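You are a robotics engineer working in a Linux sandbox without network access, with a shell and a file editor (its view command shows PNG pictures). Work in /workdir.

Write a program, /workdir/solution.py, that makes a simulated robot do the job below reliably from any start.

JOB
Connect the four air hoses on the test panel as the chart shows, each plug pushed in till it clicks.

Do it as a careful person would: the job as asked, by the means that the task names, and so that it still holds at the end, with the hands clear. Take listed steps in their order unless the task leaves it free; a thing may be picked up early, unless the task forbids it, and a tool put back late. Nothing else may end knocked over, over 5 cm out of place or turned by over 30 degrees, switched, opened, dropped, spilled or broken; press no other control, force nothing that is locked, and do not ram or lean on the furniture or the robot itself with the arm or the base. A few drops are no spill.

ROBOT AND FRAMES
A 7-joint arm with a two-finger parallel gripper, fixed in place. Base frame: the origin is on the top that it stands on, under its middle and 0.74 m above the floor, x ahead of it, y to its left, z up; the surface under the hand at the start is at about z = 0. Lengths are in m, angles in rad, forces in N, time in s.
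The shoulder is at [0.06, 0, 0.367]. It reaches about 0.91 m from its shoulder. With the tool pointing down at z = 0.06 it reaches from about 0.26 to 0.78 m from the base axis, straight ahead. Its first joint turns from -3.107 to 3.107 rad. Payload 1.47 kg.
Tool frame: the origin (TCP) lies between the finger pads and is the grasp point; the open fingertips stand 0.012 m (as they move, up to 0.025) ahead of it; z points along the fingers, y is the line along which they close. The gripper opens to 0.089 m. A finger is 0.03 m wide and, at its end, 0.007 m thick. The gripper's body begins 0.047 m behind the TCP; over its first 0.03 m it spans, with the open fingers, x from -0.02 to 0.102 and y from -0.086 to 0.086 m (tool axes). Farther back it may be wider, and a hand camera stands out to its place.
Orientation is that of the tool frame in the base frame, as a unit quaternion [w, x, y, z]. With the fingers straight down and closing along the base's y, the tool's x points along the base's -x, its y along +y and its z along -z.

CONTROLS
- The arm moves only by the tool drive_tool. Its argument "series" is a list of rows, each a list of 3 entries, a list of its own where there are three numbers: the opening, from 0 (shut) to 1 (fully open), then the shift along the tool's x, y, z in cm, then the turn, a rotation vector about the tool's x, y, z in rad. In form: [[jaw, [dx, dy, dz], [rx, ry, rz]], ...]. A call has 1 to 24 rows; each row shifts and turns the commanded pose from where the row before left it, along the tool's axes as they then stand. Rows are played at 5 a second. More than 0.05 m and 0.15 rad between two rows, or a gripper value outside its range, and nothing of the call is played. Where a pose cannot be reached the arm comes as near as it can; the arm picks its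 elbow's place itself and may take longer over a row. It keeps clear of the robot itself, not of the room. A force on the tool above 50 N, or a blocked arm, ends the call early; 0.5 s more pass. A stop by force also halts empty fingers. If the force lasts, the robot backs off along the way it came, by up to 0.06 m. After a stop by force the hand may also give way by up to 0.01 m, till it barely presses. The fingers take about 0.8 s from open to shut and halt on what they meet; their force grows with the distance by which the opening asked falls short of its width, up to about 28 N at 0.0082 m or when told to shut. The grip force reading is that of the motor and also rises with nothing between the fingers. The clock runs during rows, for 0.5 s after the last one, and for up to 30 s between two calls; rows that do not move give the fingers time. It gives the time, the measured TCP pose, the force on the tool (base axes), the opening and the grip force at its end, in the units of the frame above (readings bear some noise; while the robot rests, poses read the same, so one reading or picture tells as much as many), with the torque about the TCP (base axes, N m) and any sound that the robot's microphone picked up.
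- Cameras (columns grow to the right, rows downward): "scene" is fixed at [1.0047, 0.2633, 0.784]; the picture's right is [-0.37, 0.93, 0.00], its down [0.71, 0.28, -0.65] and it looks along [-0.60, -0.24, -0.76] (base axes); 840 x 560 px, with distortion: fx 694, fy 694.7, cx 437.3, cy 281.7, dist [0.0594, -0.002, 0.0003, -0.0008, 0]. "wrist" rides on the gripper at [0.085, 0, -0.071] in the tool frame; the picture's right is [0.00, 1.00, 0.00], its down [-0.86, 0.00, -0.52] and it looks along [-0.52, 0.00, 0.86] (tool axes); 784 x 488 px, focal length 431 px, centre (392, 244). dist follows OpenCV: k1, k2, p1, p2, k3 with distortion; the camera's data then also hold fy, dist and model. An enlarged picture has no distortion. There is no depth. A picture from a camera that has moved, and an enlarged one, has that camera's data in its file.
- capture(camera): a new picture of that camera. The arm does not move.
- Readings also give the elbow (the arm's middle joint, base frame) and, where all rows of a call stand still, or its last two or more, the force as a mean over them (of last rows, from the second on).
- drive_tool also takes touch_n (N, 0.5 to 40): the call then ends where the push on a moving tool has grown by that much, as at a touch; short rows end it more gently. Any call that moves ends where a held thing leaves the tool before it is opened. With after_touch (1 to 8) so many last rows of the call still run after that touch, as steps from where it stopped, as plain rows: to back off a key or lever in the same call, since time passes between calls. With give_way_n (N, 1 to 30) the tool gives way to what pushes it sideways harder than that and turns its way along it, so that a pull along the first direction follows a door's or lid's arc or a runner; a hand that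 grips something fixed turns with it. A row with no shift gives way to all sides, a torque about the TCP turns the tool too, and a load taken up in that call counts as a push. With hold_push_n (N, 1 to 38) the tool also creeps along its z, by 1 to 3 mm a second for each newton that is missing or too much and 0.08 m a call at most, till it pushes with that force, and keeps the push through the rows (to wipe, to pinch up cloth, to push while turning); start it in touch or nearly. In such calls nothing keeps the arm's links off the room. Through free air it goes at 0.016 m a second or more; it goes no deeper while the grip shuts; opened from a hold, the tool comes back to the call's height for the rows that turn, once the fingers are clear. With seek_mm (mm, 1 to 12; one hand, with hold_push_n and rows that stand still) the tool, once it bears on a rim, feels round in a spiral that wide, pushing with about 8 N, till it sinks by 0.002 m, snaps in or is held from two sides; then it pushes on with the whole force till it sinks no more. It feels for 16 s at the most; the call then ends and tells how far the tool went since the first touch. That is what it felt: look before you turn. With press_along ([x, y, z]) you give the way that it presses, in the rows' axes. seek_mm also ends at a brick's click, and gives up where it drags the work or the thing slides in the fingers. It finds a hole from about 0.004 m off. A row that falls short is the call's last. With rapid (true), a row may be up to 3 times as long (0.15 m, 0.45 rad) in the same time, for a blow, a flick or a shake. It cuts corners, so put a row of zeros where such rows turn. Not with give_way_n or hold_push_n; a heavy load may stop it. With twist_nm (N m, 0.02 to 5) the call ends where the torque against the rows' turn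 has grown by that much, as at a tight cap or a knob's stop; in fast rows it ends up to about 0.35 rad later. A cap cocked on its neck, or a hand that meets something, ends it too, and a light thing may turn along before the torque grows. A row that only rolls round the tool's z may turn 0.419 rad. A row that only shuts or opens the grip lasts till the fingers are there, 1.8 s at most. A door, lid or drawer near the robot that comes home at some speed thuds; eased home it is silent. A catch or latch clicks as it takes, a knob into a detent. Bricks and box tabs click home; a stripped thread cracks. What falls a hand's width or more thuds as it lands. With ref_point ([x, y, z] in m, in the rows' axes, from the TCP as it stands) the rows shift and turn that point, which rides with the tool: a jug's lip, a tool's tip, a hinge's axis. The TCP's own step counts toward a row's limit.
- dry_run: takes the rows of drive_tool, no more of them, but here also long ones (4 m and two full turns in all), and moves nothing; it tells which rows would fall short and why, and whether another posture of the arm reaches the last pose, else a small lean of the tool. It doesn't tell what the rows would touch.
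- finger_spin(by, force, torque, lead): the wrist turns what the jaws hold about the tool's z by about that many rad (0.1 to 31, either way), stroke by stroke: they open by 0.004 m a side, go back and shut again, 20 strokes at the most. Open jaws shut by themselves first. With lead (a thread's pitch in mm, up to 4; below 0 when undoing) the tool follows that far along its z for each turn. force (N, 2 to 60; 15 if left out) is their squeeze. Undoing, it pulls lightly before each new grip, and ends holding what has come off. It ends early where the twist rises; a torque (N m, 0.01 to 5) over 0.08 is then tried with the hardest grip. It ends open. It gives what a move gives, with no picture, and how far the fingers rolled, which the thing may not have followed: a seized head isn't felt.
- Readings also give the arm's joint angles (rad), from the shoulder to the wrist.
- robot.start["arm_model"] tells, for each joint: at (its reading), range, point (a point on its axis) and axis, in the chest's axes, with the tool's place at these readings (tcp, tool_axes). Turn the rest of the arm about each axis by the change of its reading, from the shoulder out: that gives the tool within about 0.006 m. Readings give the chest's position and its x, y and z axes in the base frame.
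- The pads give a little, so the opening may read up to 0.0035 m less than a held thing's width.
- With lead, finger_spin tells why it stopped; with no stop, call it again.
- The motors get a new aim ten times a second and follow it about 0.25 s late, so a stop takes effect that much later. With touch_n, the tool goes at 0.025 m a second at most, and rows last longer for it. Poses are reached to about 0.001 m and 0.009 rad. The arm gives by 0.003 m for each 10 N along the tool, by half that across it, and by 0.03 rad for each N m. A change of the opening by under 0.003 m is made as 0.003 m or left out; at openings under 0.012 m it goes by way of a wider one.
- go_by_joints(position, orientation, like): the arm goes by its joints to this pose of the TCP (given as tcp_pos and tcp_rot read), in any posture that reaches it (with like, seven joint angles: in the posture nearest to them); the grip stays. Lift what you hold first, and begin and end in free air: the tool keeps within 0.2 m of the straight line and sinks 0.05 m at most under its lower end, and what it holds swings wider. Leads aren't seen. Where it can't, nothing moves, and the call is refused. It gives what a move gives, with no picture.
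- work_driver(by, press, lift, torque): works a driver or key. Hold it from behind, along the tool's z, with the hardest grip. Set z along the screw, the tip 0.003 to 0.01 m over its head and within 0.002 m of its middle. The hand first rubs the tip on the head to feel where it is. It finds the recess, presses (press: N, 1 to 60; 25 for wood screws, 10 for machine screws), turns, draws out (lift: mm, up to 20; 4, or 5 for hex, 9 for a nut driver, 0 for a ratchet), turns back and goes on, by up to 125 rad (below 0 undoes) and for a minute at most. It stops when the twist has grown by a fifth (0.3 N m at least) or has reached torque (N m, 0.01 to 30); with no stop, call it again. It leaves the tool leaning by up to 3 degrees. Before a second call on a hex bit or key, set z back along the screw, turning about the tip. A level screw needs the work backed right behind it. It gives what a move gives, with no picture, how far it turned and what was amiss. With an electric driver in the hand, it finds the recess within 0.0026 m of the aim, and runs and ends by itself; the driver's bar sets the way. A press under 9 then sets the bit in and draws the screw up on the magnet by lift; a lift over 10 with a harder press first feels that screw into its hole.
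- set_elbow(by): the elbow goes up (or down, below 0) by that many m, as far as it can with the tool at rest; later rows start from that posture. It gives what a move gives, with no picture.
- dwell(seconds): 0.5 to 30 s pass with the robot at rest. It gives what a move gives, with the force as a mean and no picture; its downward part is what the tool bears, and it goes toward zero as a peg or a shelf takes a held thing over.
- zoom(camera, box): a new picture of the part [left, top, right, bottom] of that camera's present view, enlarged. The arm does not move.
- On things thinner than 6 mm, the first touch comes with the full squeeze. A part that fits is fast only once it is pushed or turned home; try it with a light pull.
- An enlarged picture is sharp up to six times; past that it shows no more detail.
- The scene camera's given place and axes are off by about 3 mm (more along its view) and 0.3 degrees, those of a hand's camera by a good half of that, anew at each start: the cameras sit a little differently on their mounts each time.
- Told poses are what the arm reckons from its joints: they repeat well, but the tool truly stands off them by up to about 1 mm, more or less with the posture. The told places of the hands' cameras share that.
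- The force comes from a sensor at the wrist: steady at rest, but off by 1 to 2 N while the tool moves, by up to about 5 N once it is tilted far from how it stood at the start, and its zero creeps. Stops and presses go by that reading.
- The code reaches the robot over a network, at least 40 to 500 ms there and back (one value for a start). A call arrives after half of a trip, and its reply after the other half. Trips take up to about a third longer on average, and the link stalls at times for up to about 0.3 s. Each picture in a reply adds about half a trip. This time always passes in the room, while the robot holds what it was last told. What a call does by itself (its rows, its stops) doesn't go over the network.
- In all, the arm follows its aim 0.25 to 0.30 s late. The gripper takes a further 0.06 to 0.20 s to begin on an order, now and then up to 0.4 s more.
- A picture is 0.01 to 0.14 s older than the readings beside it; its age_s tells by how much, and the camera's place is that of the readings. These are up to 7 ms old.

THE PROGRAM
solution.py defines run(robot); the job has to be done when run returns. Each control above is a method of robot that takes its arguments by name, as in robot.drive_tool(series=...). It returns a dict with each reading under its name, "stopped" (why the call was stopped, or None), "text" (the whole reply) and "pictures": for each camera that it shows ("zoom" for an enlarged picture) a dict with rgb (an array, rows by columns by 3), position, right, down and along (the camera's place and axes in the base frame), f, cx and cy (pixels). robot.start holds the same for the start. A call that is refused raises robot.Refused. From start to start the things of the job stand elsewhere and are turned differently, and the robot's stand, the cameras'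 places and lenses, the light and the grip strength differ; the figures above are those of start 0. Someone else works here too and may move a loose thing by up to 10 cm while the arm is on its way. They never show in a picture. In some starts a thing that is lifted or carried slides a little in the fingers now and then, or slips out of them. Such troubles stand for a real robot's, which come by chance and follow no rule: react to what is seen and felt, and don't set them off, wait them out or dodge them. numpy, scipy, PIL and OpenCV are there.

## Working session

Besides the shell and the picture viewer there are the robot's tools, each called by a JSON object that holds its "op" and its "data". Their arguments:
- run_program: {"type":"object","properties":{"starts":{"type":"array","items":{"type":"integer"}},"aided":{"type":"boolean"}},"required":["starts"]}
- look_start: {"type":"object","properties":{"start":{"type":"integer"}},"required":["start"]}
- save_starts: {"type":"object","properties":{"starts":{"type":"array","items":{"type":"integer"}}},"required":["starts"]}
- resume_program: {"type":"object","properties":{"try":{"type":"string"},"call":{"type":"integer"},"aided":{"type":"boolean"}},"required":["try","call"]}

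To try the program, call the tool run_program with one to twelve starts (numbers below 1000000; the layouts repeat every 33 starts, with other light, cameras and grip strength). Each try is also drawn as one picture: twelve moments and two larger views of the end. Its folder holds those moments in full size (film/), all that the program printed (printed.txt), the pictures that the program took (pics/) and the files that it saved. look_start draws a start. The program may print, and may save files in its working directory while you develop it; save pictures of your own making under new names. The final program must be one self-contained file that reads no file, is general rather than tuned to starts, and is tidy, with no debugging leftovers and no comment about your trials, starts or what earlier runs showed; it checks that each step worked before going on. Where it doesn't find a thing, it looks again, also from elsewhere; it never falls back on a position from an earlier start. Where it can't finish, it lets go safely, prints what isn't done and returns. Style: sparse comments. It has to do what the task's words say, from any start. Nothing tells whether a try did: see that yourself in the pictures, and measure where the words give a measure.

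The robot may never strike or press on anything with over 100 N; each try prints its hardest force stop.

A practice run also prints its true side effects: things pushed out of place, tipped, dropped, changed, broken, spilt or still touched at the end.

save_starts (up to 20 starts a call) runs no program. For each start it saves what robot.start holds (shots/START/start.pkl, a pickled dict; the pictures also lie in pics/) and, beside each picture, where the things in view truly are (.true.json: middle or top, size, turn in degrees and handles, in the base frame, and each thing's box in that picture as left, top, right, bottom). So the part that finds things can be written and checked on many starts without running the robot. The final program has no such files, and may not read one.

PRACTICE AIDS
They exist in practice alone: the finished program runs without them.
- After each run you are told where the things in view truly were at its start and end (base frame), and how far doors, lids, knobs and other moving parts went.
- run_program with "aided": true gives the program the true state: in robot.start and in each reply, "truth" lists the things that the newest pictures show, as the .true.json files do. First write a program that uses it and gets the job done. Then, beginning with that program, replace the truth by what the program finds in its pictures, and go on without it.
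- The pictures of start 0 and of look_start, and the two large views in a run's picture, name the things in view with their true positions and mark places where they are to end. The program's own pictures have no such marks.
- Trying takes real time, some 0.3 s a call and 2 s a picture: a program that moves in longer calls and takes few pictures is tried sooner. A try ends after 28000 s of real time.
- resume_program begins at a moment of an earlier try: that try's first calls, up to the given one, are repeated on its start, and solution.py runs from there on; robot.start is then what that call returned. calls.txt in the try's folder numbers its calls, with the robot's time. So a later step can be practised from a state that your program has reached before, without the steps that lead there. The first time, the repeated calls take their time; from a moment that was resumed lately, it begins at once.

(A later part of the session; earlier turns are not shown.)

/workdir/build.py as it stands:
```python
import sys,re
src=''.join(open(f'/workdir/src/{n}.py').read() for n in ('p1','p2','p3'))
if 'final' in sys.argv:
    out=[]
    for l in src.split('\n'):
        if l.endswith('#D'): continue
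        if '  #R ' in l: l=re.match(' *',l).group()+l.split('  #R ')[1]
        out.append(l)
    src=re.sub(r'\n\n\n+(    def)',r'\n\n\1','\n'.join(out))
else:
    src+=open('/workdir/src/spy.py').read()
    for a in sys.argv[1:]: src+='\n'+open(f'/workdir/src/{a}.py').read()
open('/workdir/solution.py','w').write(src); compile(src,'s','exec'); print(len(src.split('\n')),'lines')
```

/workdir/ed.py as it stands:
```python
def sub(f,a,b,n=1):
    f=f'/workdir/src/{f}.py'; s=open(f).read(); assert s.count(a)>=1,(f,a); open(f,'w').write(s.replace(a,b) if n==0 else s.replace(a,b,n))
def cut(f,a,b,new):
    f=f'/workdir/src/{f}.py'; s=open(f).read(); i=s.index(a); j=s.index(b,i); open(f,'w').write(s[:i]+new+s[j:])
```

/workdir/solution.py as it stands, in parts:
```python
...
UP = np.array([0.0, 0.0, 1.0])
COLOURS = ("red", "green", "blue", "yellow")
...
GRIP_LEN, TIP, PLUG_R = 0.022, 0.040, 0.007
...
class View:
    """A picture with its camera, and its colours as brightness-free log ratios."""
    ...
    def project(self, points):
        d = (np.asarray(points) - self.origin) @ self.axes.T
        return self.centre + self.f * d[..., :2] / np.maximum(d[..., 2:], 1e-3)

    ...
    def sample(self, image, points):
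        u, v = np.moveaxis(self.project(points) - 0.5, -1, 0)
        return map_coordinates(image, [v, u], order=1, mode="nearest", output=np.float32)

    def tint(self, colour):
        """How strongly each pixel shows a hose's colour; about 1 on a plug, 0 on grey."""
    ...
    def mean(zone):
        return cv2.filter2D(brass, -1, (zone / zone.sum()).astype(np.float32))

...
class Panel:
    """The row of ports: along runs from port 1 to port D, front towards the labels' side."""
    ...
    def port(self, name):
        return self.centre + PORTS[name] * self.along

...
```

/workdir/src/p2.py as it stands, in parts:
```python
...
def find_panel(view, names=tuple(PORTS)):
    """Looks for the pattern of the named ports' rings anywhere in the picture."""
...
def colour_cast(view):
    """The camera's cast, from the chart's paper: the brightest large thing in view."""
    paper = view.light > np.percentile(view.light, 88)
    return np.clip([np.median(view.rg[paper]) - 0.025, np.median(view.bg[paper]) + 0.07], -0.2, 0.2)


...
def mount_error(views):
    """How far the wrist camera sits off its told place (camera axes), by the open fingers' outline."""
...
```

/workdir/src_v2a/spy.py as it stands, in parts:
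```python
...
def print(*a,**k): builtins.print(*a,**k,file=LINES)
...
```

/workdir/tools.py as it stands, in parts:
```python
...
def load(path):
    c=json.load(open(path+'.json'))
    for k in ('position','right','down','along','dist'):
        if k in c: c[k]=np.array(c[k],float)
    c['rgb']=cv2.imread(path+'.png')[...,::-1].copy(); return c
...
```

View /workdir/runs/021_start74/film.png

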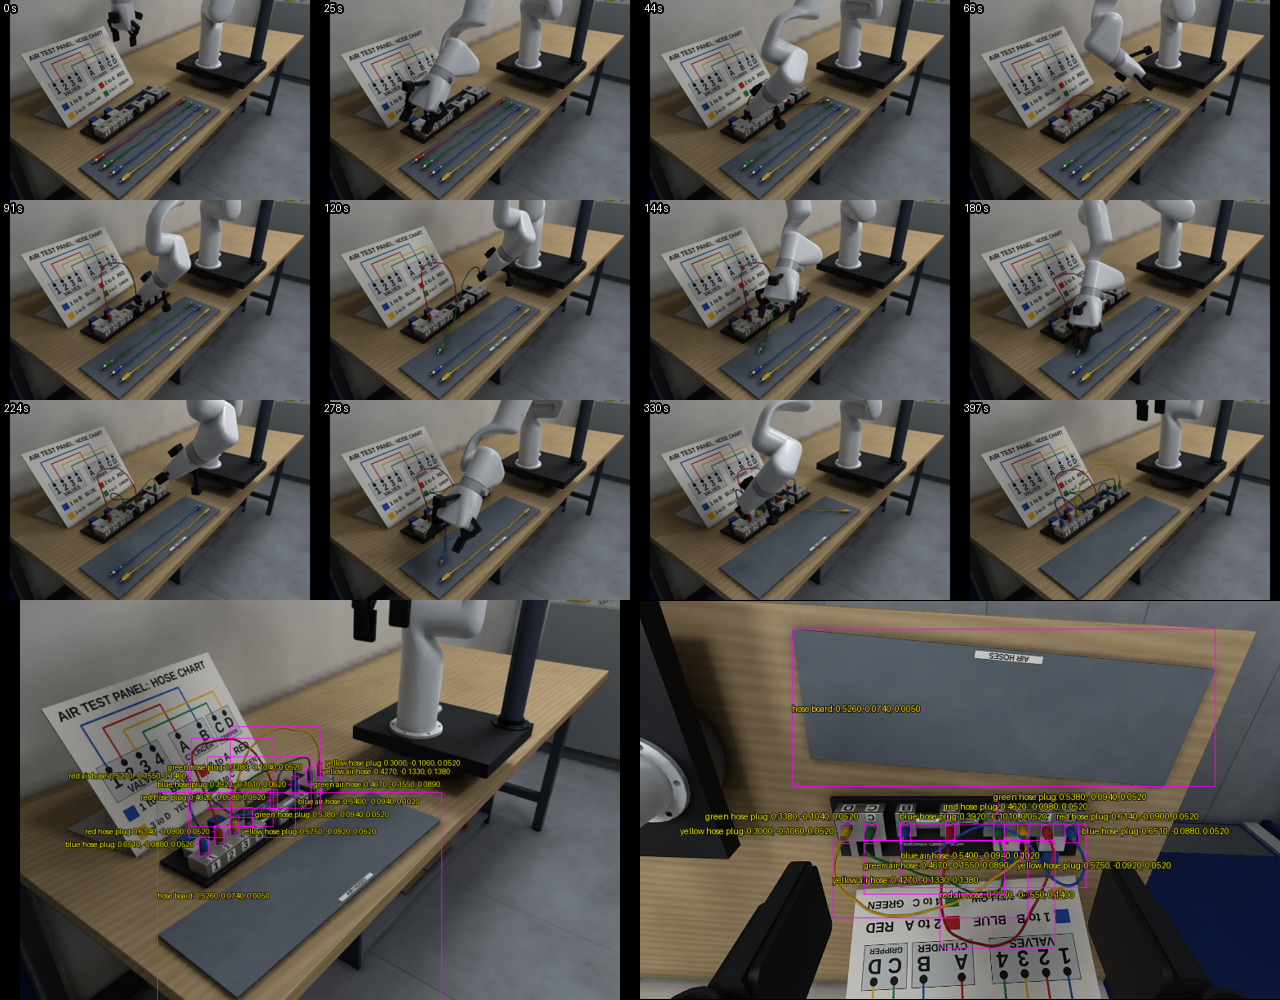

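```bash
cd /workdir; python - <<'E'
import cv2,glob,numpy as np
rows=[]
for s in (74,75,76):
    z=sorted(glob.glob(f'runs/021_start{s}/pics/*_zoom.png'))[-3:]
    rows.append(np.hstack([cv2.resize(cv2.imread(f),(470,293),interpolation=cv2.INTER_AREA) for f in z])); print(z)
cv2.imwrite('v.png',np.vstack(rows))
E
```

```text
['runs/021_start74/pics/413_zoom.png', 'runs/021_start74/pics/416_zoom.png', 'runs/021_start74/pics/419_zoom.png']
['runs/021_start75/pics/403_zoom.png', 'runs/021_start75/pics/406_zoom.png', 'runs/021_start75/pics/409_zoom.png']
['runs/021_start76/pics/393_zoom.png', 'runs/021_start76/pics/396_zoom.png', 'runs/021_start76/pics/399_zoom.png']
```

View /workdir/v.png

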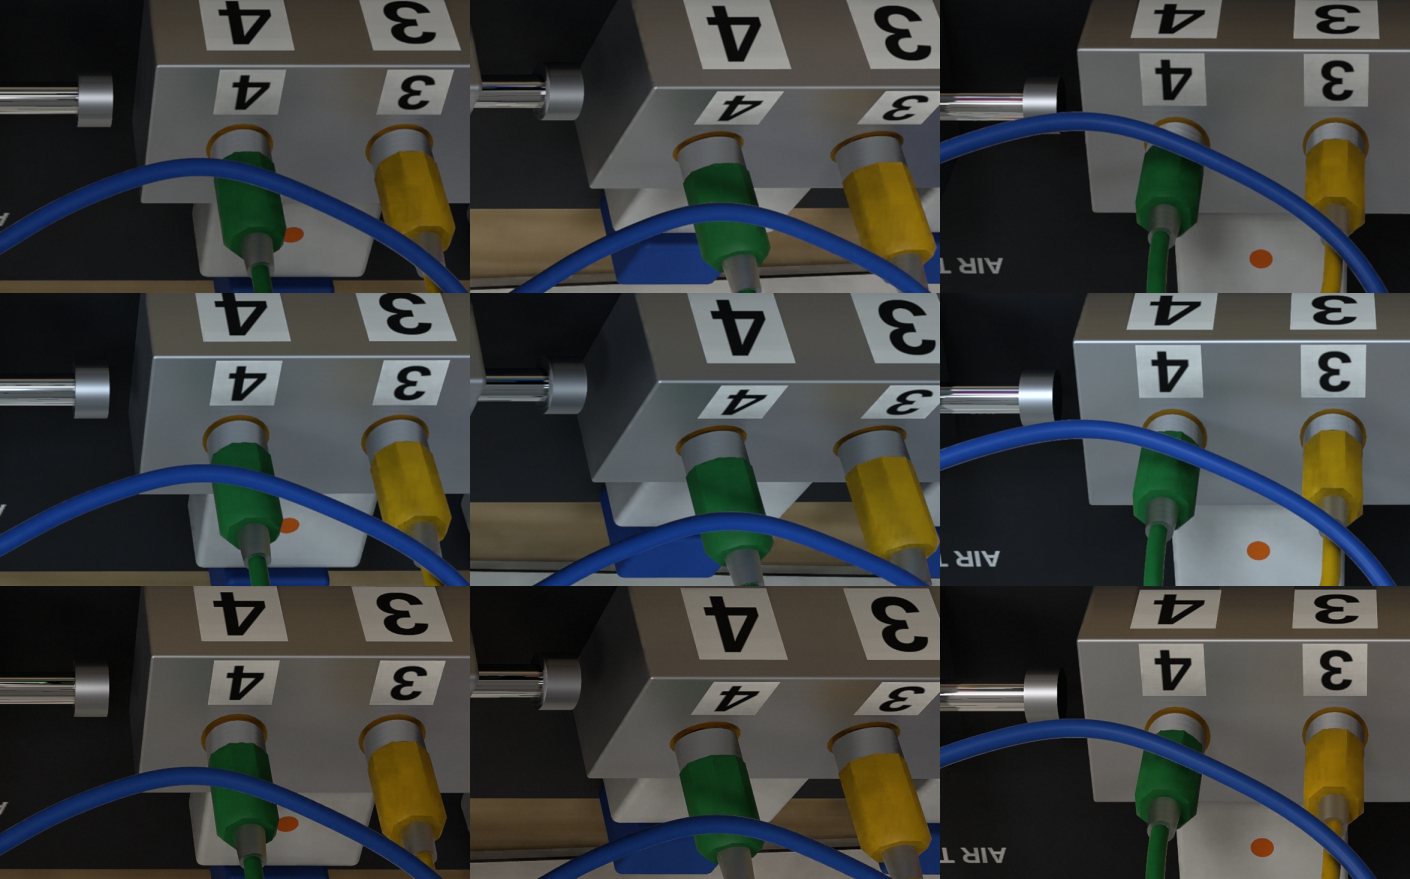

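```bash
cd /workdir; python - <<'E'
from ed import sub,cut
cut('p3','''                face = panel.port(n) + PLUG_R * panel.front + np.linspace''','''                    self.unseen.discard(n)
                elif''','''                if stands_in(view, self.chart[n], panel.port(n), panel):
''')
sub('p2','''class Plug:
''','''def stands_in(view, colour, port, panel):
    """Whether a plug of the colour shows over a port, as far as no other hose hangs before it."""
    face = port + PLUG_R * panel.front + np.linspace(0.012, 0.028, 9)[:, None, None] * UP
    face = face + np.linspace(-0.004, 0.004, 5)[:, None] * panel.along
    shown = {c: view.sample(view.tint(c), face) > 0.35 for c in COLOURS}
    covered = np.any(list(shown.values()), 0) & ~shown[colour]
    return shown[colour].mean() > 0.7 * max(1 - covered.mean(), 0.6)


class Plug:
''')
E
python build.py final; sed -n '/def check/,/def stand_clear/p' solution.py
cat > t13.py <<'E'
import cv2,glob,json,numpy as np,solution as S
ends={74:((.651,-.088),(.300,-.106)),75:((.696,.074),(.345,.051)),76:((.654,-.012),(.302,.003)),72:((.764,-.007),(.412,.010)),70:((.818,-.098),(.467,-.079))}
chart=dict(zip('1234ABCD','blue red yellow green red blue green yellow'.split()))
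def view(f):
    d=json.load(open(f[:-3]+'json')); d['rgb']=cv2.imread(f)[...,::-1]; return S.View(d)
for s,(a,b) in ends.items():
    a,b=np.array(a),np.array(b); P=S.Panel(np.append((a+b)/2,S.PORT_Z),np.arctan2(*(b-a)[::-1]))
    w=sorted(glob.glob(f'runs/021_start{s}/pics/*_wrist.png'))
    for name,fs in (('empty',w[1:4]),('end',w[-3:] if s in(74,75,76) else w[-1:])):
        for f in fs:
            v=view(f)
            print(s,name,f[-13:-10],'right colour:',''.join(n if S.stands_in(v,chart[n],P.port(n),P) else '.' for n in chart),
                  'wrong colour hits:',sum(S.stands_in(v,c,P.port(n),P) for n in chart for c in S.COLOURS if c!=chart[n]))
E
python t13.py
```

```text
1295 lines
    def check(self):
        """Looks whether each plug still stands in its port; a port whose ring shows is empty."""
        panel = self.panel
        self.unseen = set(self.seated)
        for along, slope in ((0, 1.0), (0.1, 0.6), (-0.1, 1.6)):
            target = panel.centre + along * panel.along
            view = self.look_from(*camera_pose(target, -panel.front - slope * UP, 0.36, UP))
            for n in sorted(self.unseen):
                if stands_in(view, self.chart[n], panel.port(n), panel):
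                    self.unseen.discard(n)
                elif is_empty(self.arm.look_closely(panel.port(n), 0.07), panel.port(n)):
                    self.unseen.discard(n)
                    self.seated.discard(n)
            if not self.unseen:
                break

    def stand_clear(self):
74 empty 005 right colour: ........ wrong colour hits: 0
74 empty 007 right colour: ........ wrong colour hits: 0
74 empty 008 right colour: ........ wrong colour hits: 0
74 end 412 right colour: ....AB.. wrong colour hits: 0
74 end 415 right colour: ....ABCD wrong colour hits: 0
74 end 418 right colour: .2...... wrong colour hits: 1
75 empty 005 right colour: ........ wrong colour hits: 0
75 empty 007 right colour: ........ wrong colour hits: 0
75 empty 008 right colour: ........ wrong colour hits: 0
75 end 402 right colour: 1234ABCD wrong colour hits: 0
75 end 405 right colour: 1234ABCD wrong colour hits: 0
75 end 408 right colour: 1234ABCD wrong colour hits: 1
76 empty 005 right colour: ........ wrong colour hits: 0
76 empty 007 right colour: ........ wrong colour hits: 0
76 empty 008 right colour: ........ wrong colour hits: 0
76 end 392 right colour: .2..ABCD wrong colour hits: 0
76 end 395 right colour: ....ABCD wrong colour hits: 0
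76 end 398 right colour: 123.ABCD wrong colour hits: 1
72 empty 005 right colour: ........ wrong colour hits: 0
72 empty 007 right colour: ........ wrong colour hits: 0
72 empty 008 right colour: ........ wrong colour hits: 0
72 end 411 right colour: 1234ABCD wrong colour hits: 0
70 empty 005 right colour: ........ wrong colour hits: 0
70 empty 007 right colour: ........ wrong colour hits: 0
70 empty 010 right colour: ........ wrong colour hits: 0
70 end 405 right colour: 12.4.B.. wrong colour hits: 0
```

```bash
cd /workdir; cat > t13.py <<'E'
import cv2,glob,json,numpy as np,solution as S
chart=dict(zip('1234ABCD','blue red yellow green red blue green yellow'.split()))
def view(f,*a):
    d=json.load(open(f[:-3]+'json')); d['rgb']=cv2.imread(f)[...,::-1]; return S.View(d,*a)
for s in range(67,79):
    w=sorted(glob.glob(f'runs/021_start{s}/pics/*_wrist.png'))
    k=next(i for i in range(2,12) if np.allclose(view(w[i]).origin,view(w[i-1]).origin,atol=1e-3))
    mount=S.mount_error([view(f) for f in w[1:k]]); P=S.find_panel(view(w[k],mount)); cast=S.colour_cast(view(w[k+1],mount))
    for f in w[-3:]:
        v=view(f,mount,cast)
        if v.axes[2]@P.front>-0.4: continue
        print(s,f[-13:-10],''.join(n if S.stands_in(v,chart[n],P.port(n),P) else '.' for n in chart),
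              'wrong:',[(n,c) for n in chart for c in S.COLOURS if c!=chart[n] and S.stands_in(v,c,P.port(n),P)])
E
python t13.py
```

```text
67 303 .234ABC. wrong: []
67 348 1234ABC. wrong: []
67 386 1234ABCD wrong: []
68 407 1234ABCD wrong: []
68 410 1234ABCD wrong: []
68 414 1234ABCD wrong: []
69 358 123..BC. wrong: [('A', 'yellow')]
69 398 1234ABCD wrong: []
69 402 .234ABCD wrong: []
70 399 12.4ABCD wrong: []
70 402 12.4ABCD wrong: []
70 405 1234AB.. wrong: []
71 295 .23..BC. wrong: [('4', 'blue'), ('A', 'yellow')]
71 342 1234.BC. wrong: [('A', 'yellow')]
71 382 1234ABCD wrong: []
72 325 .234.BC. wrong: [('A', 'yellow')]
72 373 1234.BC. wrong: [('A', 'yellow')]
72 411 1234ABCD wrong: []
73 301 .234.BC. wrong: [('A', 'yellow')]
73 349 123..BC. wrong: [('4', 'blue'), ('A', 'yellow')]
73 390 1234ABCD wrong: []
74 412 1234ABCD wrong: [('4', 'blue')]
74 415 1234ABCD wrong: []
74 418 1234ABC. wrong: []
75 402 1234ABCD wrong: []
75 405 1234ABCD wrong: []
75 408 1234ABCD wrong: []
76 392 1234ABCD wrong: []
76 395 1234ABCD wrong: []
76 398 123.ABCD wrong: [('4', 'blue')]
77 339 123.ABC. wrong: []
77 380 1234ABCD wrong: []
77 383 1234ABCD wrong: []
78 319 .234ABC. wrong: []
78 362 1234ABC. wrong: []
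78 399 1234ABCD wrong: []
```

```bash
cd /workdir; python - <<'E'
from ed import sub
sub('p2','max(1 - covered.mean(), 0.6)','max(1 - covered.mean(), 0.75)')
E
python build.py final; python t13.py | grep -E "^(68|69|70|74|75|76|77) "
```

```text
1295 lines
68 407 1234ABCD wrong: []
68 410 1234ABCD wrong: []
68 414 1234ABCD wrong: []
69 358 123..BC. wrong: [('A', 'yellow')]
69 398 1234ABCD wrong: []
69 402 .234ABCD wrong: []
70 399 12.4ABCD wrong: []
70 402 12.4ABCD wrong: []
70 405 1234AB.. wrong: []
74 412 123.ABCD wrong: []
74 415 1234ABCD wrong: []
74 418 1234ABC. wrong: []
75 402 123.ABCD wrong: []
75 405 1234ABCD wrong: []
75 408 123.ABCD wrong: []
76 392 123.ABCD wrong: []
76 395 1234ABCD wrong: []
76 398 123.ABCD wrong: []
77 339 123.ABC. wrong: []
77 380 1234ABCD wrong: []
77 383 1234ABCD wrong: []
```

{"op": "run_program", "data": {"starts": [79,80,81,82,83,84,85,86,87,88,89,90]}}

```text
start 79: the program ran to its end; ended at 484 s after 342 calls; force stops 0; side effects: none; picture: runs/022_start79/film.png
truly, at the start (base frame, m): blue air hose middle [0.453, 0.087, 0.012]; blue hose plug middle [0.68, 0.069, 0.016], turned -95.0 degrees; blue hose plug middle [0.226, 0.105, 0.016], turned -95.0 degrees; red air hose middle [0.447, 0.005, 0.012]; red hose plug middle [0.674, -0.013, 0.016], turned -95.0 degrees; red hose plug middle [0.22, 0.023, 0.016], turned -95.0 degrees; yellow air hose middle [0.456, 0.128, 0.012]; yellow hose plug middle [0.683, 0.11, 0.016], turned -95.0 degrees; yellow hose plug middle [0.229, 0.146, 0.016], turned -95.0 degrees; green air hose middle [0.45, 0.046, 0.012]; green hose plug middle [0.677, 0.028, 0.016], turned -95.0 degrees; green hose plug middle [0.223, 0.064, 0.016], turned -95.0 degrees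; air test panel middle [0.523, -0.124, 0.021], turned -179.0 degrees; hose chart middle [0.506, -0.344, 0.133], turned -178.0 degrees; hose board middle [0.452, 0.072, 0.005], turned 175.0 degrees
truly, at the end (base frame, m): blue air hose middle [0.583, -0.134, 0.133]; blue hose plug middle [0.698, -0.094, 0.052], turned -21.0 degrees; blue hose plug middle [0.438, -0.1, 0.052], turned 115.0 degrees; red air hose middle [0.563, -0.157, 0.133]; red hose plug middle [0.66, -0.095, 0.052], turned -65.0 degrees; red hose plug middle [0.508, -0.098, 0.052], turned 68.0 degrees; yellow air hose middle [0.475, -0.138, 0.134]; yellow hose plug middle [0.622, -0.096, 0.052], turned -66.0 degrees; yellow hose plug middle [0.346, -0.102, 0.052], turned 69.0 degrees; green air hose middle [0.47, -0.156, 0.132]; green hose plug middle [0.584, -0.097, 0.052], turned -67.0 degrees; green hose plug middle [0.384, -0.101, 0.052], turned 69.0 degrees; hose board middle [0.452, 0.072, 0.005], turned 175.0 degrees
All four hoses are connected.

start 80: the program ran to its end; ended at 393 s after 347 calls; force stops 0; side effects: none; picture: runs/022_start80/film.png
truly, at the start (base frame, m): blue air hose middle [0.457, 0.242, 0.012]; blue hose plug middle [0.685, 0.246, 0.016], turned -89.0 degrees; blue hose plug middle [0.229, 0.237, 0.016], turned -89.0 degrees; red air hose middle [0.459, 0.16, 0.012]; red hose plug middle [0.686, 0.164, 0.016], turned -89.0 degrees; red hose plug middle [0.231, 0.155, 0.016], turned -89.0 degrees; yellow air hose middle [0.456, 0.283, 0.012]; yellow hose plug middle [0.684, 0.287, 0.016], turned -89.0 degrees; yellow hose plug middle [0.229, 0.278, 0.016], turned -89.0 degrees; green air hose middle [0.458, 0.201, 0.012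]; green hose plug middle [0.686, 0.205, 0.016], turned -89.0 degrees; green hose plug middle [0.23, 0.196, 0.016], turned -89.0 degrees; hose board middle [0.457, 0.227, 0.005], turned -179.0 degrees; air test panel middle [0.42, 0.03, 0.021], turned -174.0 degrees
truly, at the end (base frame, m): blue air hose middle [0.481, 0.063, 0.103]; blue hose plug middle [0.592, 0.074, 0.052], turned -17.0 degrees; blue hose plug middle [0.333, 0.048, 0.052], turned 119.0 degrees; red air hose middle [0.468, 0.002, 0.141]; red hose plug middle [0.554, 0.07, 0.052], turned -61.0 degrees; red hose plug middle [0.403, 0.055, 0.052], turned 74.0 degrees; yellow air hose middle [0.37, 0.017, 0.137]; yellow hose plug middle [0.517, 0.066, 0.052], turned -63.0 degrees; yellow hose plug middle [0.242, 0.038, 0.054], turned 61.0 degrees; green air hose middle [0.412, 0.0, 0.082]; green hose plug middle [0.479, 0.062, 0.052], turned -17.0 degrees; green hose plug middle [0.28, 0.042, 0.053], turned 119.0 degrees; hose board middle [0.457, 0.227, 0.005], turned -179.0 degrees
All four hoses are connected.

start 81: the program ran to its end; ended at 392 s after 338 calls; force stops 0; side effects: none; picture: runs/022_start81/film.png
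truly, at the start (base frame, m): blue air hose middle [0.512, 0.194, 0.012]; blue hose plug middle [0.74, 0.196, 0.016], turned -90.0 degrees; blue hose plug middle [0.284, 0.192, 0.016], turned -90.0 degrees; red air hose middle [0.513, 0.112, 0.012]; red hose plug middle [0.741, 0.114, 0.016], turned -90.0 degrees; red hose plug middle [0.285, 0.11, 0.016], turned -90.0 degrees; yellow air hose middle [0.512, 0.235, 0.012]; yellow hose plug middle [0.74, 0.237, 0.016], turned -90.0 degrees; yellow hose plug middle [0.284, 0.233, 0.016], turned -90.0 degrees; green air hose middle [0.513, 0.153, 0.012]; green hose plug middle [0.74, 0.155, 0.016], turned -90.0 degrees; green hose plug middle [0.285, 0.151, 0.016], turned -90.0 degrees; hose chart middle [0.637, -0.247, 0.133], turned -166.0 degrees; air test panel middle [0.526, -0.009, 0.021], turned 177.0 degrees
truly, at the end (base frame, m): blue air hose middle [0.589, -0.02, 0.135]; blue hose plug middle [0.703, 0.009, 0.052], turned -26.0 degrees; blue hose plug middle [0.444, 0.021, 0.052], turned 111.0 degrees; red air hose middle [0.567, -0.042, 0.141]; red hose plug middle [0.665, 0.011, 0.053], turned -69.0 degrees; red hose plug middle [0.513, 0.018, 0.052], turned 66.0 degrees; yellow air hose middle [0.478, -0.016, 0.14]; yellow hose plug middle [0.627, 0.013, 0.052], turned -71.0 degrees; yellow hose plug middle [0.352, 0.025, 0.052], turned 65.0 degrees; green air hose middle [0.514, -0.04, 0.089]; green hose plug middle [0.589, 0.014, 0.052], turned -25.0 degrees; green hose plug middle [0.39, 0.023, 0.052], turned 111.0 degrees; hose board middle [0.512, 0.179, 0.005], turned -180.0 degrees
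All four hoses are connected.

start 82: the program ran to its end; ended at 374 s after 352 calls; force stops 0; side effects: none; picture: runs/022_start82/film.png
truly, at the start (base frame, m): blue air hose middle [0.552, 0.138, 0.012]; blue hose plug middle [0.78, 0.138, 0.016], turned -90.0 degrees; blue hose plug middle [0.325, 0.138, 0.016], turned -90.0 degrees; red air hose middle [0.552, 0.056, 0.012]; red hose plug middle [0.78, 0.056, 0.016], turned -90.0 degrees; red hose plug middle [0.325, 0.056, 0.016], turned -90.0 degrees; yellow air hose middle [0.553, 0.179, 0.012]; yellow hose plug middle [0.78, 0.179, 0.016], turned -90.0 degrees; yellow hose plug middle [0.325, 0.179, 0.016], turned -90.0 degrees; green air hose middle [0.552, 0.097, 0.012]; green hose plug middle [0.78, 0.097, 0.016], turned -90.0 degrees; green hose plug middle [0.325, 0.097, 0.016], turned -90.0 degrees; hose board middle [0.552, 0.123, 0.005], turned 180.0 degrees
truly, at the end (base frame, m): blue air hose middle [0.653, -0.082, 0.138]; blue hose plug middle [0.765, -0.041, 0.052], turned -18.0 degrees; blue hose plug middle [0.506, -0.06, 0.052], turned 117.0 degrees; red air hose middle [0.635, -0.103, 0.145]; red hose plug middle [0.727, -0.043, 0.052], turned -63.0 degrees; red hose plug middle [0.575, -0.055, 0.052], turned 72.0 degrees; yellow air hose middle [0.544, -0.09, 0.142]; yellow hose plug middle [0.689, -0.046, 0.052], turned -63.0 degrees; yellow hose plug middle [0.414, -0.067, 0.052], turned 72.0 degrees; green air hose middle [0.584, -0.111, 0.088]; green hose plug middle [0.651, -0.049, 0.052], turned -19.0 degrees; green hose plug middle [0.452, -0.064, 0.052], turned 119.0 degrees; hose board middle [0.552, 0.123, 0.005], turned 180.0 degrees
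All four hoses are connected.

start 83: the program ran to its end; ended at 426 s after 369 calls; force stops 0; side effects: none; picture: runs/022_start83/film.png
truly, at the start (base frame, m): blue air hose middle [0.636, 0.187, 0.012]; blue hose plug middle [0.864, 0.194, 0.016], turned -88.0 degrees; blue hose plug middle [0.408, 0.179, 0.016], turned -88.0 degrees; red air hose middle [0.639, 0.105, 0.012]; red hose plug middle [0.867, 0.112, 0.016], turned -88.0 degrees; red hose plug middle [0.411, 0.097, 0.016], turned -88.0 degrees; yellow air hose middle [0.635, 0.228, 0.012]; yellow hose plug middle [0.862, 0.235, 0.016], turned -88.0 degrees; yellow hose plug middle [0.407, 0.22, 0.016], turned -88.0 degrees; green air hose middle [0.638, 0.146, 0.012]; green hose plug middle [0.865, 0.153, 0.016], turned -88.0 degrees; green hose plug middle [0.41, 0.138, 0.016], turned -88.0 degrees; hose chart middle [0.505, -0.22, 0.133], turned -177.0 degrees; air test panel middle [0.57, -0.019, 0.021], turned -178.0 degrees
truly, at the end (base frame, m): blue air hose middle [0.632, 0.009, 0.097]; blue hose plug middle [0.745, 0.013, 0.052], turned -22.0 degrees; blue hose plug middle [0.485, 0.004, 0.052], turned 114.0 degrees; red air hose middle [0.654, -0.059, 0.109]; red hose plug middle [0.707, 0.012, 0.052], turned -21.0 degrees; red hose plug middle [0.555, 0.007, 0.052], turned 115.0 degrees; yellow air hose middle [0.521, -0.023, 0.142]; yellow hose plug middle [0.669, 0.011, 0.052], turned -65.0 degrees; yellow hose plug middle [0.393, 0.001, 0.052], turned 69.0 degrees; green air hose middle [0.56, -0.05, 0.087]; green hose plug middle [0.631, 0.009, 0.052], turned -22.0 degrees; green hose plug middle [0.431, 0.002, 0.052], turned 115.0 degrees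; hose board middle [0.637, 0.172, 0.005], turned -178.0 degrees
Trying again: the green plug was not taken properly.
All four hoses are connected.

start 84: the program ran to its end; ended at 416 s after 365 calls; force stops 0; side effects: none; picture: runs/022_start84/film.png
truly, at the start (base frame, m): blue air hose middle [0.607, 0.259, 0.012]; blue hose plug middle [0.835, 0.258, 0.016], turned -90.0 degrees; blue hose plug middle [0.379, 0.26, 0.016], turned -90.0 degrees; red air hose middle [0.607, 0.177, 0.012]; red hose plug middle [0.835, 0.176, 0.016], turned -90.0 degrees; red hose plug middle [0.379, 0.178, 0.016], turned -90.0 degrees; yellow air hose middle [0.607, 0.3, 0.012]; yellow hose plug middle [0.835, 0.299, 0.016], turned -90.0 degrees; yellow hose plug middle [0.38, 0.301, 0.016], turned -90.0 degrees; green air hose middle [0.607, 0.218, 0.012]; green hose plug middle [0.835, 0.217, 0.016], turned -90.0 degrees; green hose plug middle [0.379, 0.219, 0.016], turned -90.0 degrees; hose board middle [0.607, 0.244, 0.005], turned 180.0 degrees
truly, at the end (base frame, m): blue air hose middle [0.632, 0.06, 0.104]; blue hose plug middle [0.745, 0.054, 0.052], turned -12.0 degrees; blue hose plug middle [0.485, 0.058, 0.052], turned 113.0 degrees; red air hose middle [0.614, -0.001, 0.142]; red hose plug middle [0.707, 0.055, 0.052], turned -69.0 degrees; red hose plug middle [0.555, 0.057, 0.052], turned 67.0 degrees; yellow air hose middle [0.52, 0.032, 0.145]; yellow hose plug middle [0.669, 0.056, 0.052], turned -70.0 degrees; yellow hose plug middle [0.393, 0.06, 0.052], turned 67.0 degrees; green air hose middle [0.559, 0.006, 0.124]; green hose plug middle [0.631, 0.056, 0.052], turned -23.0 degrees; green hose plug middle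 [0.431, 0.059, 0.052], turned 112.0 degrees; hose board middle [0.607, 0.244, 0.005], turned 180.0 degrees
Trying again: the green plug was not taken properly.
All four hoses are connected.

start 85: the program ran to its end; ended at 470 s after 360 calls; force stops 0; side effects: none; picture: runs/022_start85/film.png
truly, at the start (base frame, m): blue air hose middle [0.57, 0.308, 0.012]; blue hose plug middle [0.798, 0.307, 0.016], turned -90.0 degrees; blue hose plug middle [0.342, 0.309, 0.016], turned -90.0 degrees; red air hose middle [0.57, 0.226, 0.012]; red hose plug middle [0.798, 0.225, 0.016], turned -90.0 degrees; red hose plug middle [0.342, 0.227, 0.016], turned -90.0 degrees; yellow air hose middle [0.57, 0.349, 0.012]; yellow hose plug middle [0.798, 0.348, 0.016], turned -90.0 degrees; yellow hose plug middle [0.343, 0.35, 0.016], turned -90.0 degrees; green air hose middle [0.57, 0.267, 0.012]; green hose plug middle [0.798, 0.266, 0.016], turned -90.0 degrees; green hose plug middle [0.342, 0.268, 0.016], turned -90.0 degrees; hose chart middle [0.522, -0.15, 0.133], turned 167.0 degrees; air test panel middle [0.595, 0.088, 0.021], turned 176.0 degrees
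truly, at the end (base frame, m): blue air hose middle [0.662, 0.109, 0.102]; blue hose plug middle [0.772, 0.101, 0.052], turned -3.0 degrees; blue hose plug middle [0.513, 0.12, 0.052], turned 109.0 degrees; red air hose middle [0.635, 0.04, 0.114]; red hose plug middle [0.734, 0.103, 0.052], turned -47.0 degrees; red hose plug middle [0.583, 0.115, 0.052], turned 19.0 degrees; yellow air hose middle [0.546, 0.08, 0.136]; yellow hose plug middle [0.696, 0.106, 0.052], turned -59.0 degrees; yellow hose plug middle [0.421, 0.127, 0.052], turned 64.0 degrees; green air hose middle [0.59, 0.095, 0.078]; green hose plug middle [0.659, 0.109, 0.052], turned -27.0 degrees; green hose plug middle [0.459, 0.124, 0.052], turned 109.0 degrees; hose board middle [0.57, 0.293, 0.005], turned 180.0 degrees
All four hoses are connected.

start 86: the program ran to its end; ended at 410 s after 363 calls; force stops 0; side effects: none; picture: runs/022_start86/film.png
truly, at the start (base frame, m): blue air hose middle [0.542, 0.252, 0.012]; blue hose plug middle [0.769, 0.257, 0.016], turned -89.0 degrees; blue hose plug middle [0.314, 0.248, 0.016], turned -89.0 degrees; red air hose middle [0.543, 0.17, 0.012]; red hose plug middle [0.771, 0.175, 0.016], turned -89.0 degrees; red hose plug middle [0.316, 0.166, 0.016], turned -89.0 degrees; yellow air hose middle [0.541, 0.293, 0.012]; yellow hose plug middle [0.768, 0.298, 0.016], turned -89.0 degrees; yellow hose plug middle [0.313, 0.289, 0.016], turned -89.0 degrees; green air hose middle [0.542, 0.211, 0.012]; green hose plug middle [0.77, 0.216, 0.016], turned -89.0 degrees; green hose plug middle [0.315, 0.207, 0.016], turned -89.0 degrees
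truly, at the end (base frame, m): blue air hose middle [0.619, 0.069, 0.099]; blue hose plug middle [0.732, 0.073, 0.052], turned -9.0 degrees; blue hose plug middle [0.472, 0.065, 0.052], turned 115.0 degrees; red air hose middle [0.603, -0.003, 0.114]; red hose plug middle [0.694, 0.072, 0.052], turned -65.0 degrees; red hose plug middle [0.542, 0.067, 0.052], turned 70.0 degrees; yellow air hose middle [0.507, 0.036, 0.141]; yellow hose plug middle [0.656, 0.071, 0.052], turned -67.0 degrees; yellow hose plug middle [0.38, 0.062, 0.052], turned 70.0 degrees; green air hose middle [0.548, 0.014, 0.118]; green hose plug middle [0.618, 0.069, 0.052], turned -21.0 degrees; green hose plug middle [0.418, 0.064, 0.052], turned 115.0 degrees; hose board middle [0.542, 0.237, 0.005], turned -179.0 degrees
Trying again: the green plug was not taken properly.
All four hoses are connected.

start 87: the program ran to its end; ended at 483 s after 348 calls; force stops 0; side effects: none; picture: runs/022_start87/film.png
truly, at the start (base frame, m): blue air hose middle [0.538, 0.143, 0.012]; blue hose plug middle [0.766, 0.134, 0.016], turned -92.0 degrees; blue hose plug middle [0.311, 0.151, 0.016], turned -92.0 degrees; red air hose middle [0.535, 0.061, 0.012]; red hose plug middle [0.763, 0.052, 0.016], turned -92.0 degrees; red hose plug middle [0.308, 0.069, 0.016], turned -92.0 degrees; yellow air hose middle [0.54, 0.184, 0.012]; yellow hose plug middle [0.767, 0.175, 0.016], turned -92.0 degrees; yellow hose plug middle [0.312, 0.192, 0.016], turned -92.0 degrees; green air hose middle [0.537, 0.102, 0.012]; green hose plug middle [0.764, 0.093, 0.016], turned -92.0 degrees; green hose plug middle [0.309, 0.11, 0.016], turned -92.0 degrees; hose board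 middle [0.538, 0.128, 0.005], turned 178.0 degrees; air test panel middle [0.565, -0.071, 0.021], turned 175.0 degrees
truly, at the end (base frame, m): blue air hose middle [0.63, -0.049, 0.102]; blue hose plug middle [0.742, -0.06, 0.052], turned -16.0 degrees; blue hose plug middle [0.483, -0.038, 0.052], turned 109.0 degrees; red air hose middle [0.603, -0.11, 0.132]; red hose plug middle [0.705, -0.057, 0.052], turned -71.0 degrees; red hose plug middle [0.553, -0.044, 0.052], turned 63.0 degrees; yellow air hose middle [0.515, -0.075, 0.139]; yellow hose plug middle [0.667, -0.054, 0.052], turned -73.0 degrees; yellow hose plug middle [0.392, -0.031, 0.052], turned 63.0 degrees; green air hose middle [0.512, -0.099, 0.131]; green hose plug middle [0.629, -0.05, 0.052], turned -72.0 degrees; green hose plug middle [0.429, -0.034, 0.052], turned 64.0 degrees; hose board middle [0.538, 0.128, 0.005], turned 178.0 degrees
All four hoses are connected.

start 88: the program ran to its end; ended at 529 s after 363 calls; force stops 0; side effects: none; picture: runs/022_start88/film.png
truly, at the start (base frame, m): blue air hose middle [0.533, 0.13, 0.012]; blue hose plug middle [0.761, 0.124, 0.016], turned -91.0 degrees; blue hose plug middle [0.305, 0.136, 0.016], turned -91.0 degrees; red air hose middle [0.531, 0.048, 0.012]; red hose plug middle [0.759, 0.042, 0.016], turned -91.0 degrees; red hose plug middle [0.303, 0.054, 0.016], turned -91.0 degrees; yellow air hose middle [0.534, 0.171, 0.012]; yellow hose plug middle [0.762, 0.165, 0.016], turned -91.0 degrees; yellow hose plug middle [0.306, 0.177, 0.016], turned -91.0 degrees; green air hose middle [0.532, 0.089, 0.012]; green hose plug middle [0.76, 0.083, 0.016], turned -91.0 degrees; green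 hose plug middle [0.304, 0.095, 0.016], turned -91.0 degrees; hose board middle [0.533, 0.115, 0.005], turned 179.0 degrees; air test panel middle [0.506, -0.089, 0.021], turned 179.0 degrees
truly, at the end (base frame, m): blue air hose middle [0.57, -0.064, 0.101]; blue hose plug middle [0.682, -0.066, 0.052], turned -24.0 degrees; blue hose plug middle [0.422, -0.061, 0.052], turned 113.0 degrees; red air hose middle [0.547, -0.133, 0.116]; red hose plug middle [0.644, -0.065, 0.052], turned -69.0 degrees; red hose plug middle [0.492, -0.063, 0.052], turned 67.0 degrees; yellow air hose middle [0.456, -0.091, 0.143]; yellow hose plug middle [0.606, -0.064, 0.052], turned -69.0 degrees; yellow hose plug middle [0.33, -0.06, 0.052], turned 66.0 degrees; green air hose middle [0.495, -0.117, 0.119]; green hose plug middle [0.568, -0.064, 0.052], turned -24.0 degrees; green hose plug middle [0.368, -0.061, 0.052], turned 113.0 degrees; hose board middle [0.533, 0.115, 0.005], turned 179.0 degrees
Trying again: the green plug was not taken properly.
All four hoses are connected.

start 89: the program ran to its end; ended at 529 s after 365 calls; force stops 0; side effects: none; picture: runs/022_start89/film.png
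truly, at the start (base frame, m): blue air hose middle [0.546, 0.225, 0.012]; blue hose plug middle [0.774, 0.222, 0.016], turned -91.0 degrees; blue hose plug middle [0.318, 0.227, 0.016], turned -91.0 degrees; red air hose middle [0.545, 0.143, 0.012]; red hose plug middle [0.773, 0.14, 0.016], turned -91.0 degrees; red hose plug middle [0.317, 0.145, 0.016], turned -91.0 degrees; yellow air hose middle [0.547, 0.266, 0.012]; yellow hose plug middle [0.774, 0.263, 0.016], turned -91.0 degrees; yellow hose plug middle [0.319, 0.268, 0.016], turned -91.0 degrees; green air hose middle [0.546, 0.184, 0.012]; green hose plug middle [0.773, 0.181, 0.016], turned -91.0 degrees; green hose plug middle [0.318, 0.186, 0.016], turned -91.0 degrees; air test panel middle [0.593, 0.026, 0.021], turned -177.0 degrees; hose chart middle [0.672, -0.205, 0.133], turned 178.0 degrees; hose board middle [0.546, 0.21, 0.005], turned 179.0 degrees
truly, at the end (base frame, m): blue air hose middle [0.655, 0.055, 0.101]; blue hose plug middle [0.768, 0.06, 0.052], turned -8.0 degrees; blue hose plug middle [0.508, 0.048, 0.052], turned 116.0 degrees; red air hose middle [0.638, -0.009, 0.131]; red hose plug middle [0.73, 0.058, 0.052], turned -52.0 degrees; red hose plug middle [0.578, 0.051, 0.052], turned 70.0 degrees; yellow air hose middle [0.545, 0.009, 0.135]; yellow hose plug middle [0.692, 0.056, 0.052], turned -65.0 degrees; yellow hose plug middle [0.416, 0.042, 0.053], turned 69.0 degrees; green air hose middle [0.544, -0.009, 0.13]; green hose plug middle [0.654, 0.055, 0.052], turned -64.0 degrees; green hose plug middle [0.454, 0.045, 0.052], turned 70.0 degrees; hose board middle [0.546, 0.21, 0.005], turned 179.0 degrees
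All four hoses are connected.

start 90: the program ran to its end; ended at 401 s after 343 calls; force stops 0; side effects: none; picture: runs/022_start90/film.png
truly, at the start (base frame, m): blue air hose middle [0.497, 0.194, 0.012]; blue hose plug middle [0.724, 0.207, 0.016], turned -87.0 degrees; blue hose plug middle [0.269, 0.18, 0.016], turned -87.0 degrees; red air hose middle [0.501, 0.112, 0.012]; red hose plug middle [0.729, 0.125, 0.016], turned -87.0 degrees; red hose plug middle [0.274, 0.099, 0.016], turned -87.0 degrees; yellow air hose middle [0.494, 0.235, 0.012]; yellow hose plug middle [0.722, 0.248, 0.016], turned -87.0 degrees; yellow hose plug middle [0.267, 0.221, 0.016], turned -87.0 degrees; green air hose middle [0.499, 0.153, 0.012]; green hose plug middle [0.726, 0.166, 0.016], turned -87.0 degrees; green hose plug middle [0.272, 0.14, 0.016], turned -87.0 degrees; hose chart middle [0.59, -0.22, 0.133], turned 176.0 degrees; air test panel middle [0.572, -0.015, 0.021], turned -177.0 degrees; hose board middle [0.497, 0.179, 0.005], turned -177.0 degrees
truly, at the end (base frame, m): blue air hose middle [0.633, -0.025, 0.13]; blue hose plug middle [0.746, 0.019, 0.052], turned -9.0 degrees; blue hose plug middle [0.487, 0.007, 0.052], turned 116.0 degrees; red air hose middle [0.614, -0.048, 0.132]; red hose plug middle [0.708, 0.017, 0.052], turned -64.0 degrees; red hose plug middle [0.557, 0.01, 0.052], turned 70.0 degrees; yellow air hose middle [0.526, -0.032, 0.135]; yellow hose plug middle [0.67, 0.015, 0.052], turned -65.0 degrees; yellow hose plug middle [0.395, 0.002, 0.052], turned 71.0 degrees; green air hose middle [0.522, -0.05, 0.129]; green hose plug middle [0.633, 0.014, 0.052], turned -65.0 degrees; green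 hose plug middle [0.433, 0.004, 0.052], turned 71.0 degrees; hose board middle [0.497, 0.179, 0.005], turned -177.0 degrees
All four hoses are connected.
```

```bash
cd /workdir; cp solution.py solution_v3.py; python - <<'E'
import cv2,glob,json,numpy as np,solution as S
f=sorted(glob.glob('runs/022_start80/pics/*_wrist.png'))[-1]; print(f)
im=cv2.imread(f); d=json.load(open(f[:-3]+'json')); d['rgb']=im[...,::-1]; v=S.View(d)
p=v.project(np.array([[.242,.038,.052],[.592,.074,.052]])); print(p)
x0,x1=int(max(0,p[:,0].min()-40)),int(p[:,0].max()+40); y=int(p[:,1].mean())
c=im[y-60:y+60,x0:x1][::-1,::-1]; c=cv2.resize(c,None,fx=2.8,fy=2.8,interpolation=cv2.INTER_CUBIC)
cv2.imwrite('v.png',np.clip(c*1.5,0,255).astype(np.uint8))
E
grep -h -E "firm|pressed" runs/020_start3[068]/debug.txt | head -30
```

```text
runs/022_start80/pics/387_wrist.png
[[300.75513563 254.00240109]
 [731.25096657 253.18004508]]
      pressed [-1.1 -0.2 16.5] 'snap'
      firm [-3.3  0.8 20.5]
      pressed [-2.3 -0.1 20.6] 'snap'
      firm [-4.1 -0.2 24.9]
      pressed [-1.3  0.8 11.5] 'snap'
      firm [-3.   0.9 15.9]
      pressed [-2.  -0.6 18.6] 'snap'
      firm [-1.6 -0.8 23.2]
      pressed [-2.8 -0.6 17.1] 'snap'
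      firm [-3.8 -1.5 22.1]
      pressed [-0.7 -0.5 13.7] 'snap'
      firm [-2.2 -0.9 17.6]
      pressed [ 0.3  0.1 12.3] 'snap'
      firm [-1.8 -0.1 16.1]
      pressed [-0.5 -0.9  9.7] 'snap'
      firm [-1.5 -0.9 14.8]
      pressed [-2.7 -0.1 15.6] 'snap'
      firm [-4.  -0.9 19.2]
      pressed [-2.8  0.3 16.5] 'snap'
      firm [-3.9 -0.5 21.6]
      pressed [-1.3 -1.5 17.9] 'snap'
      firm [-2.4 -1.5 23.9]
      pressed [-3.6 -0.8 17.1] 'snap'
      firm [-4.9 -0.6 20.9]
      pressed [-3.4 -0.5 20.3] 'snap'
      firm [-3.2 -1.9 24.5]
      pressed [-2.7 -0.7 16.4] 'snap'
      firm [-4.5 -0.6 20.3]
      pressed [-3.9 -0.6 19.1] 'snap'
      firm [-5.8 -1.  22.2]
```

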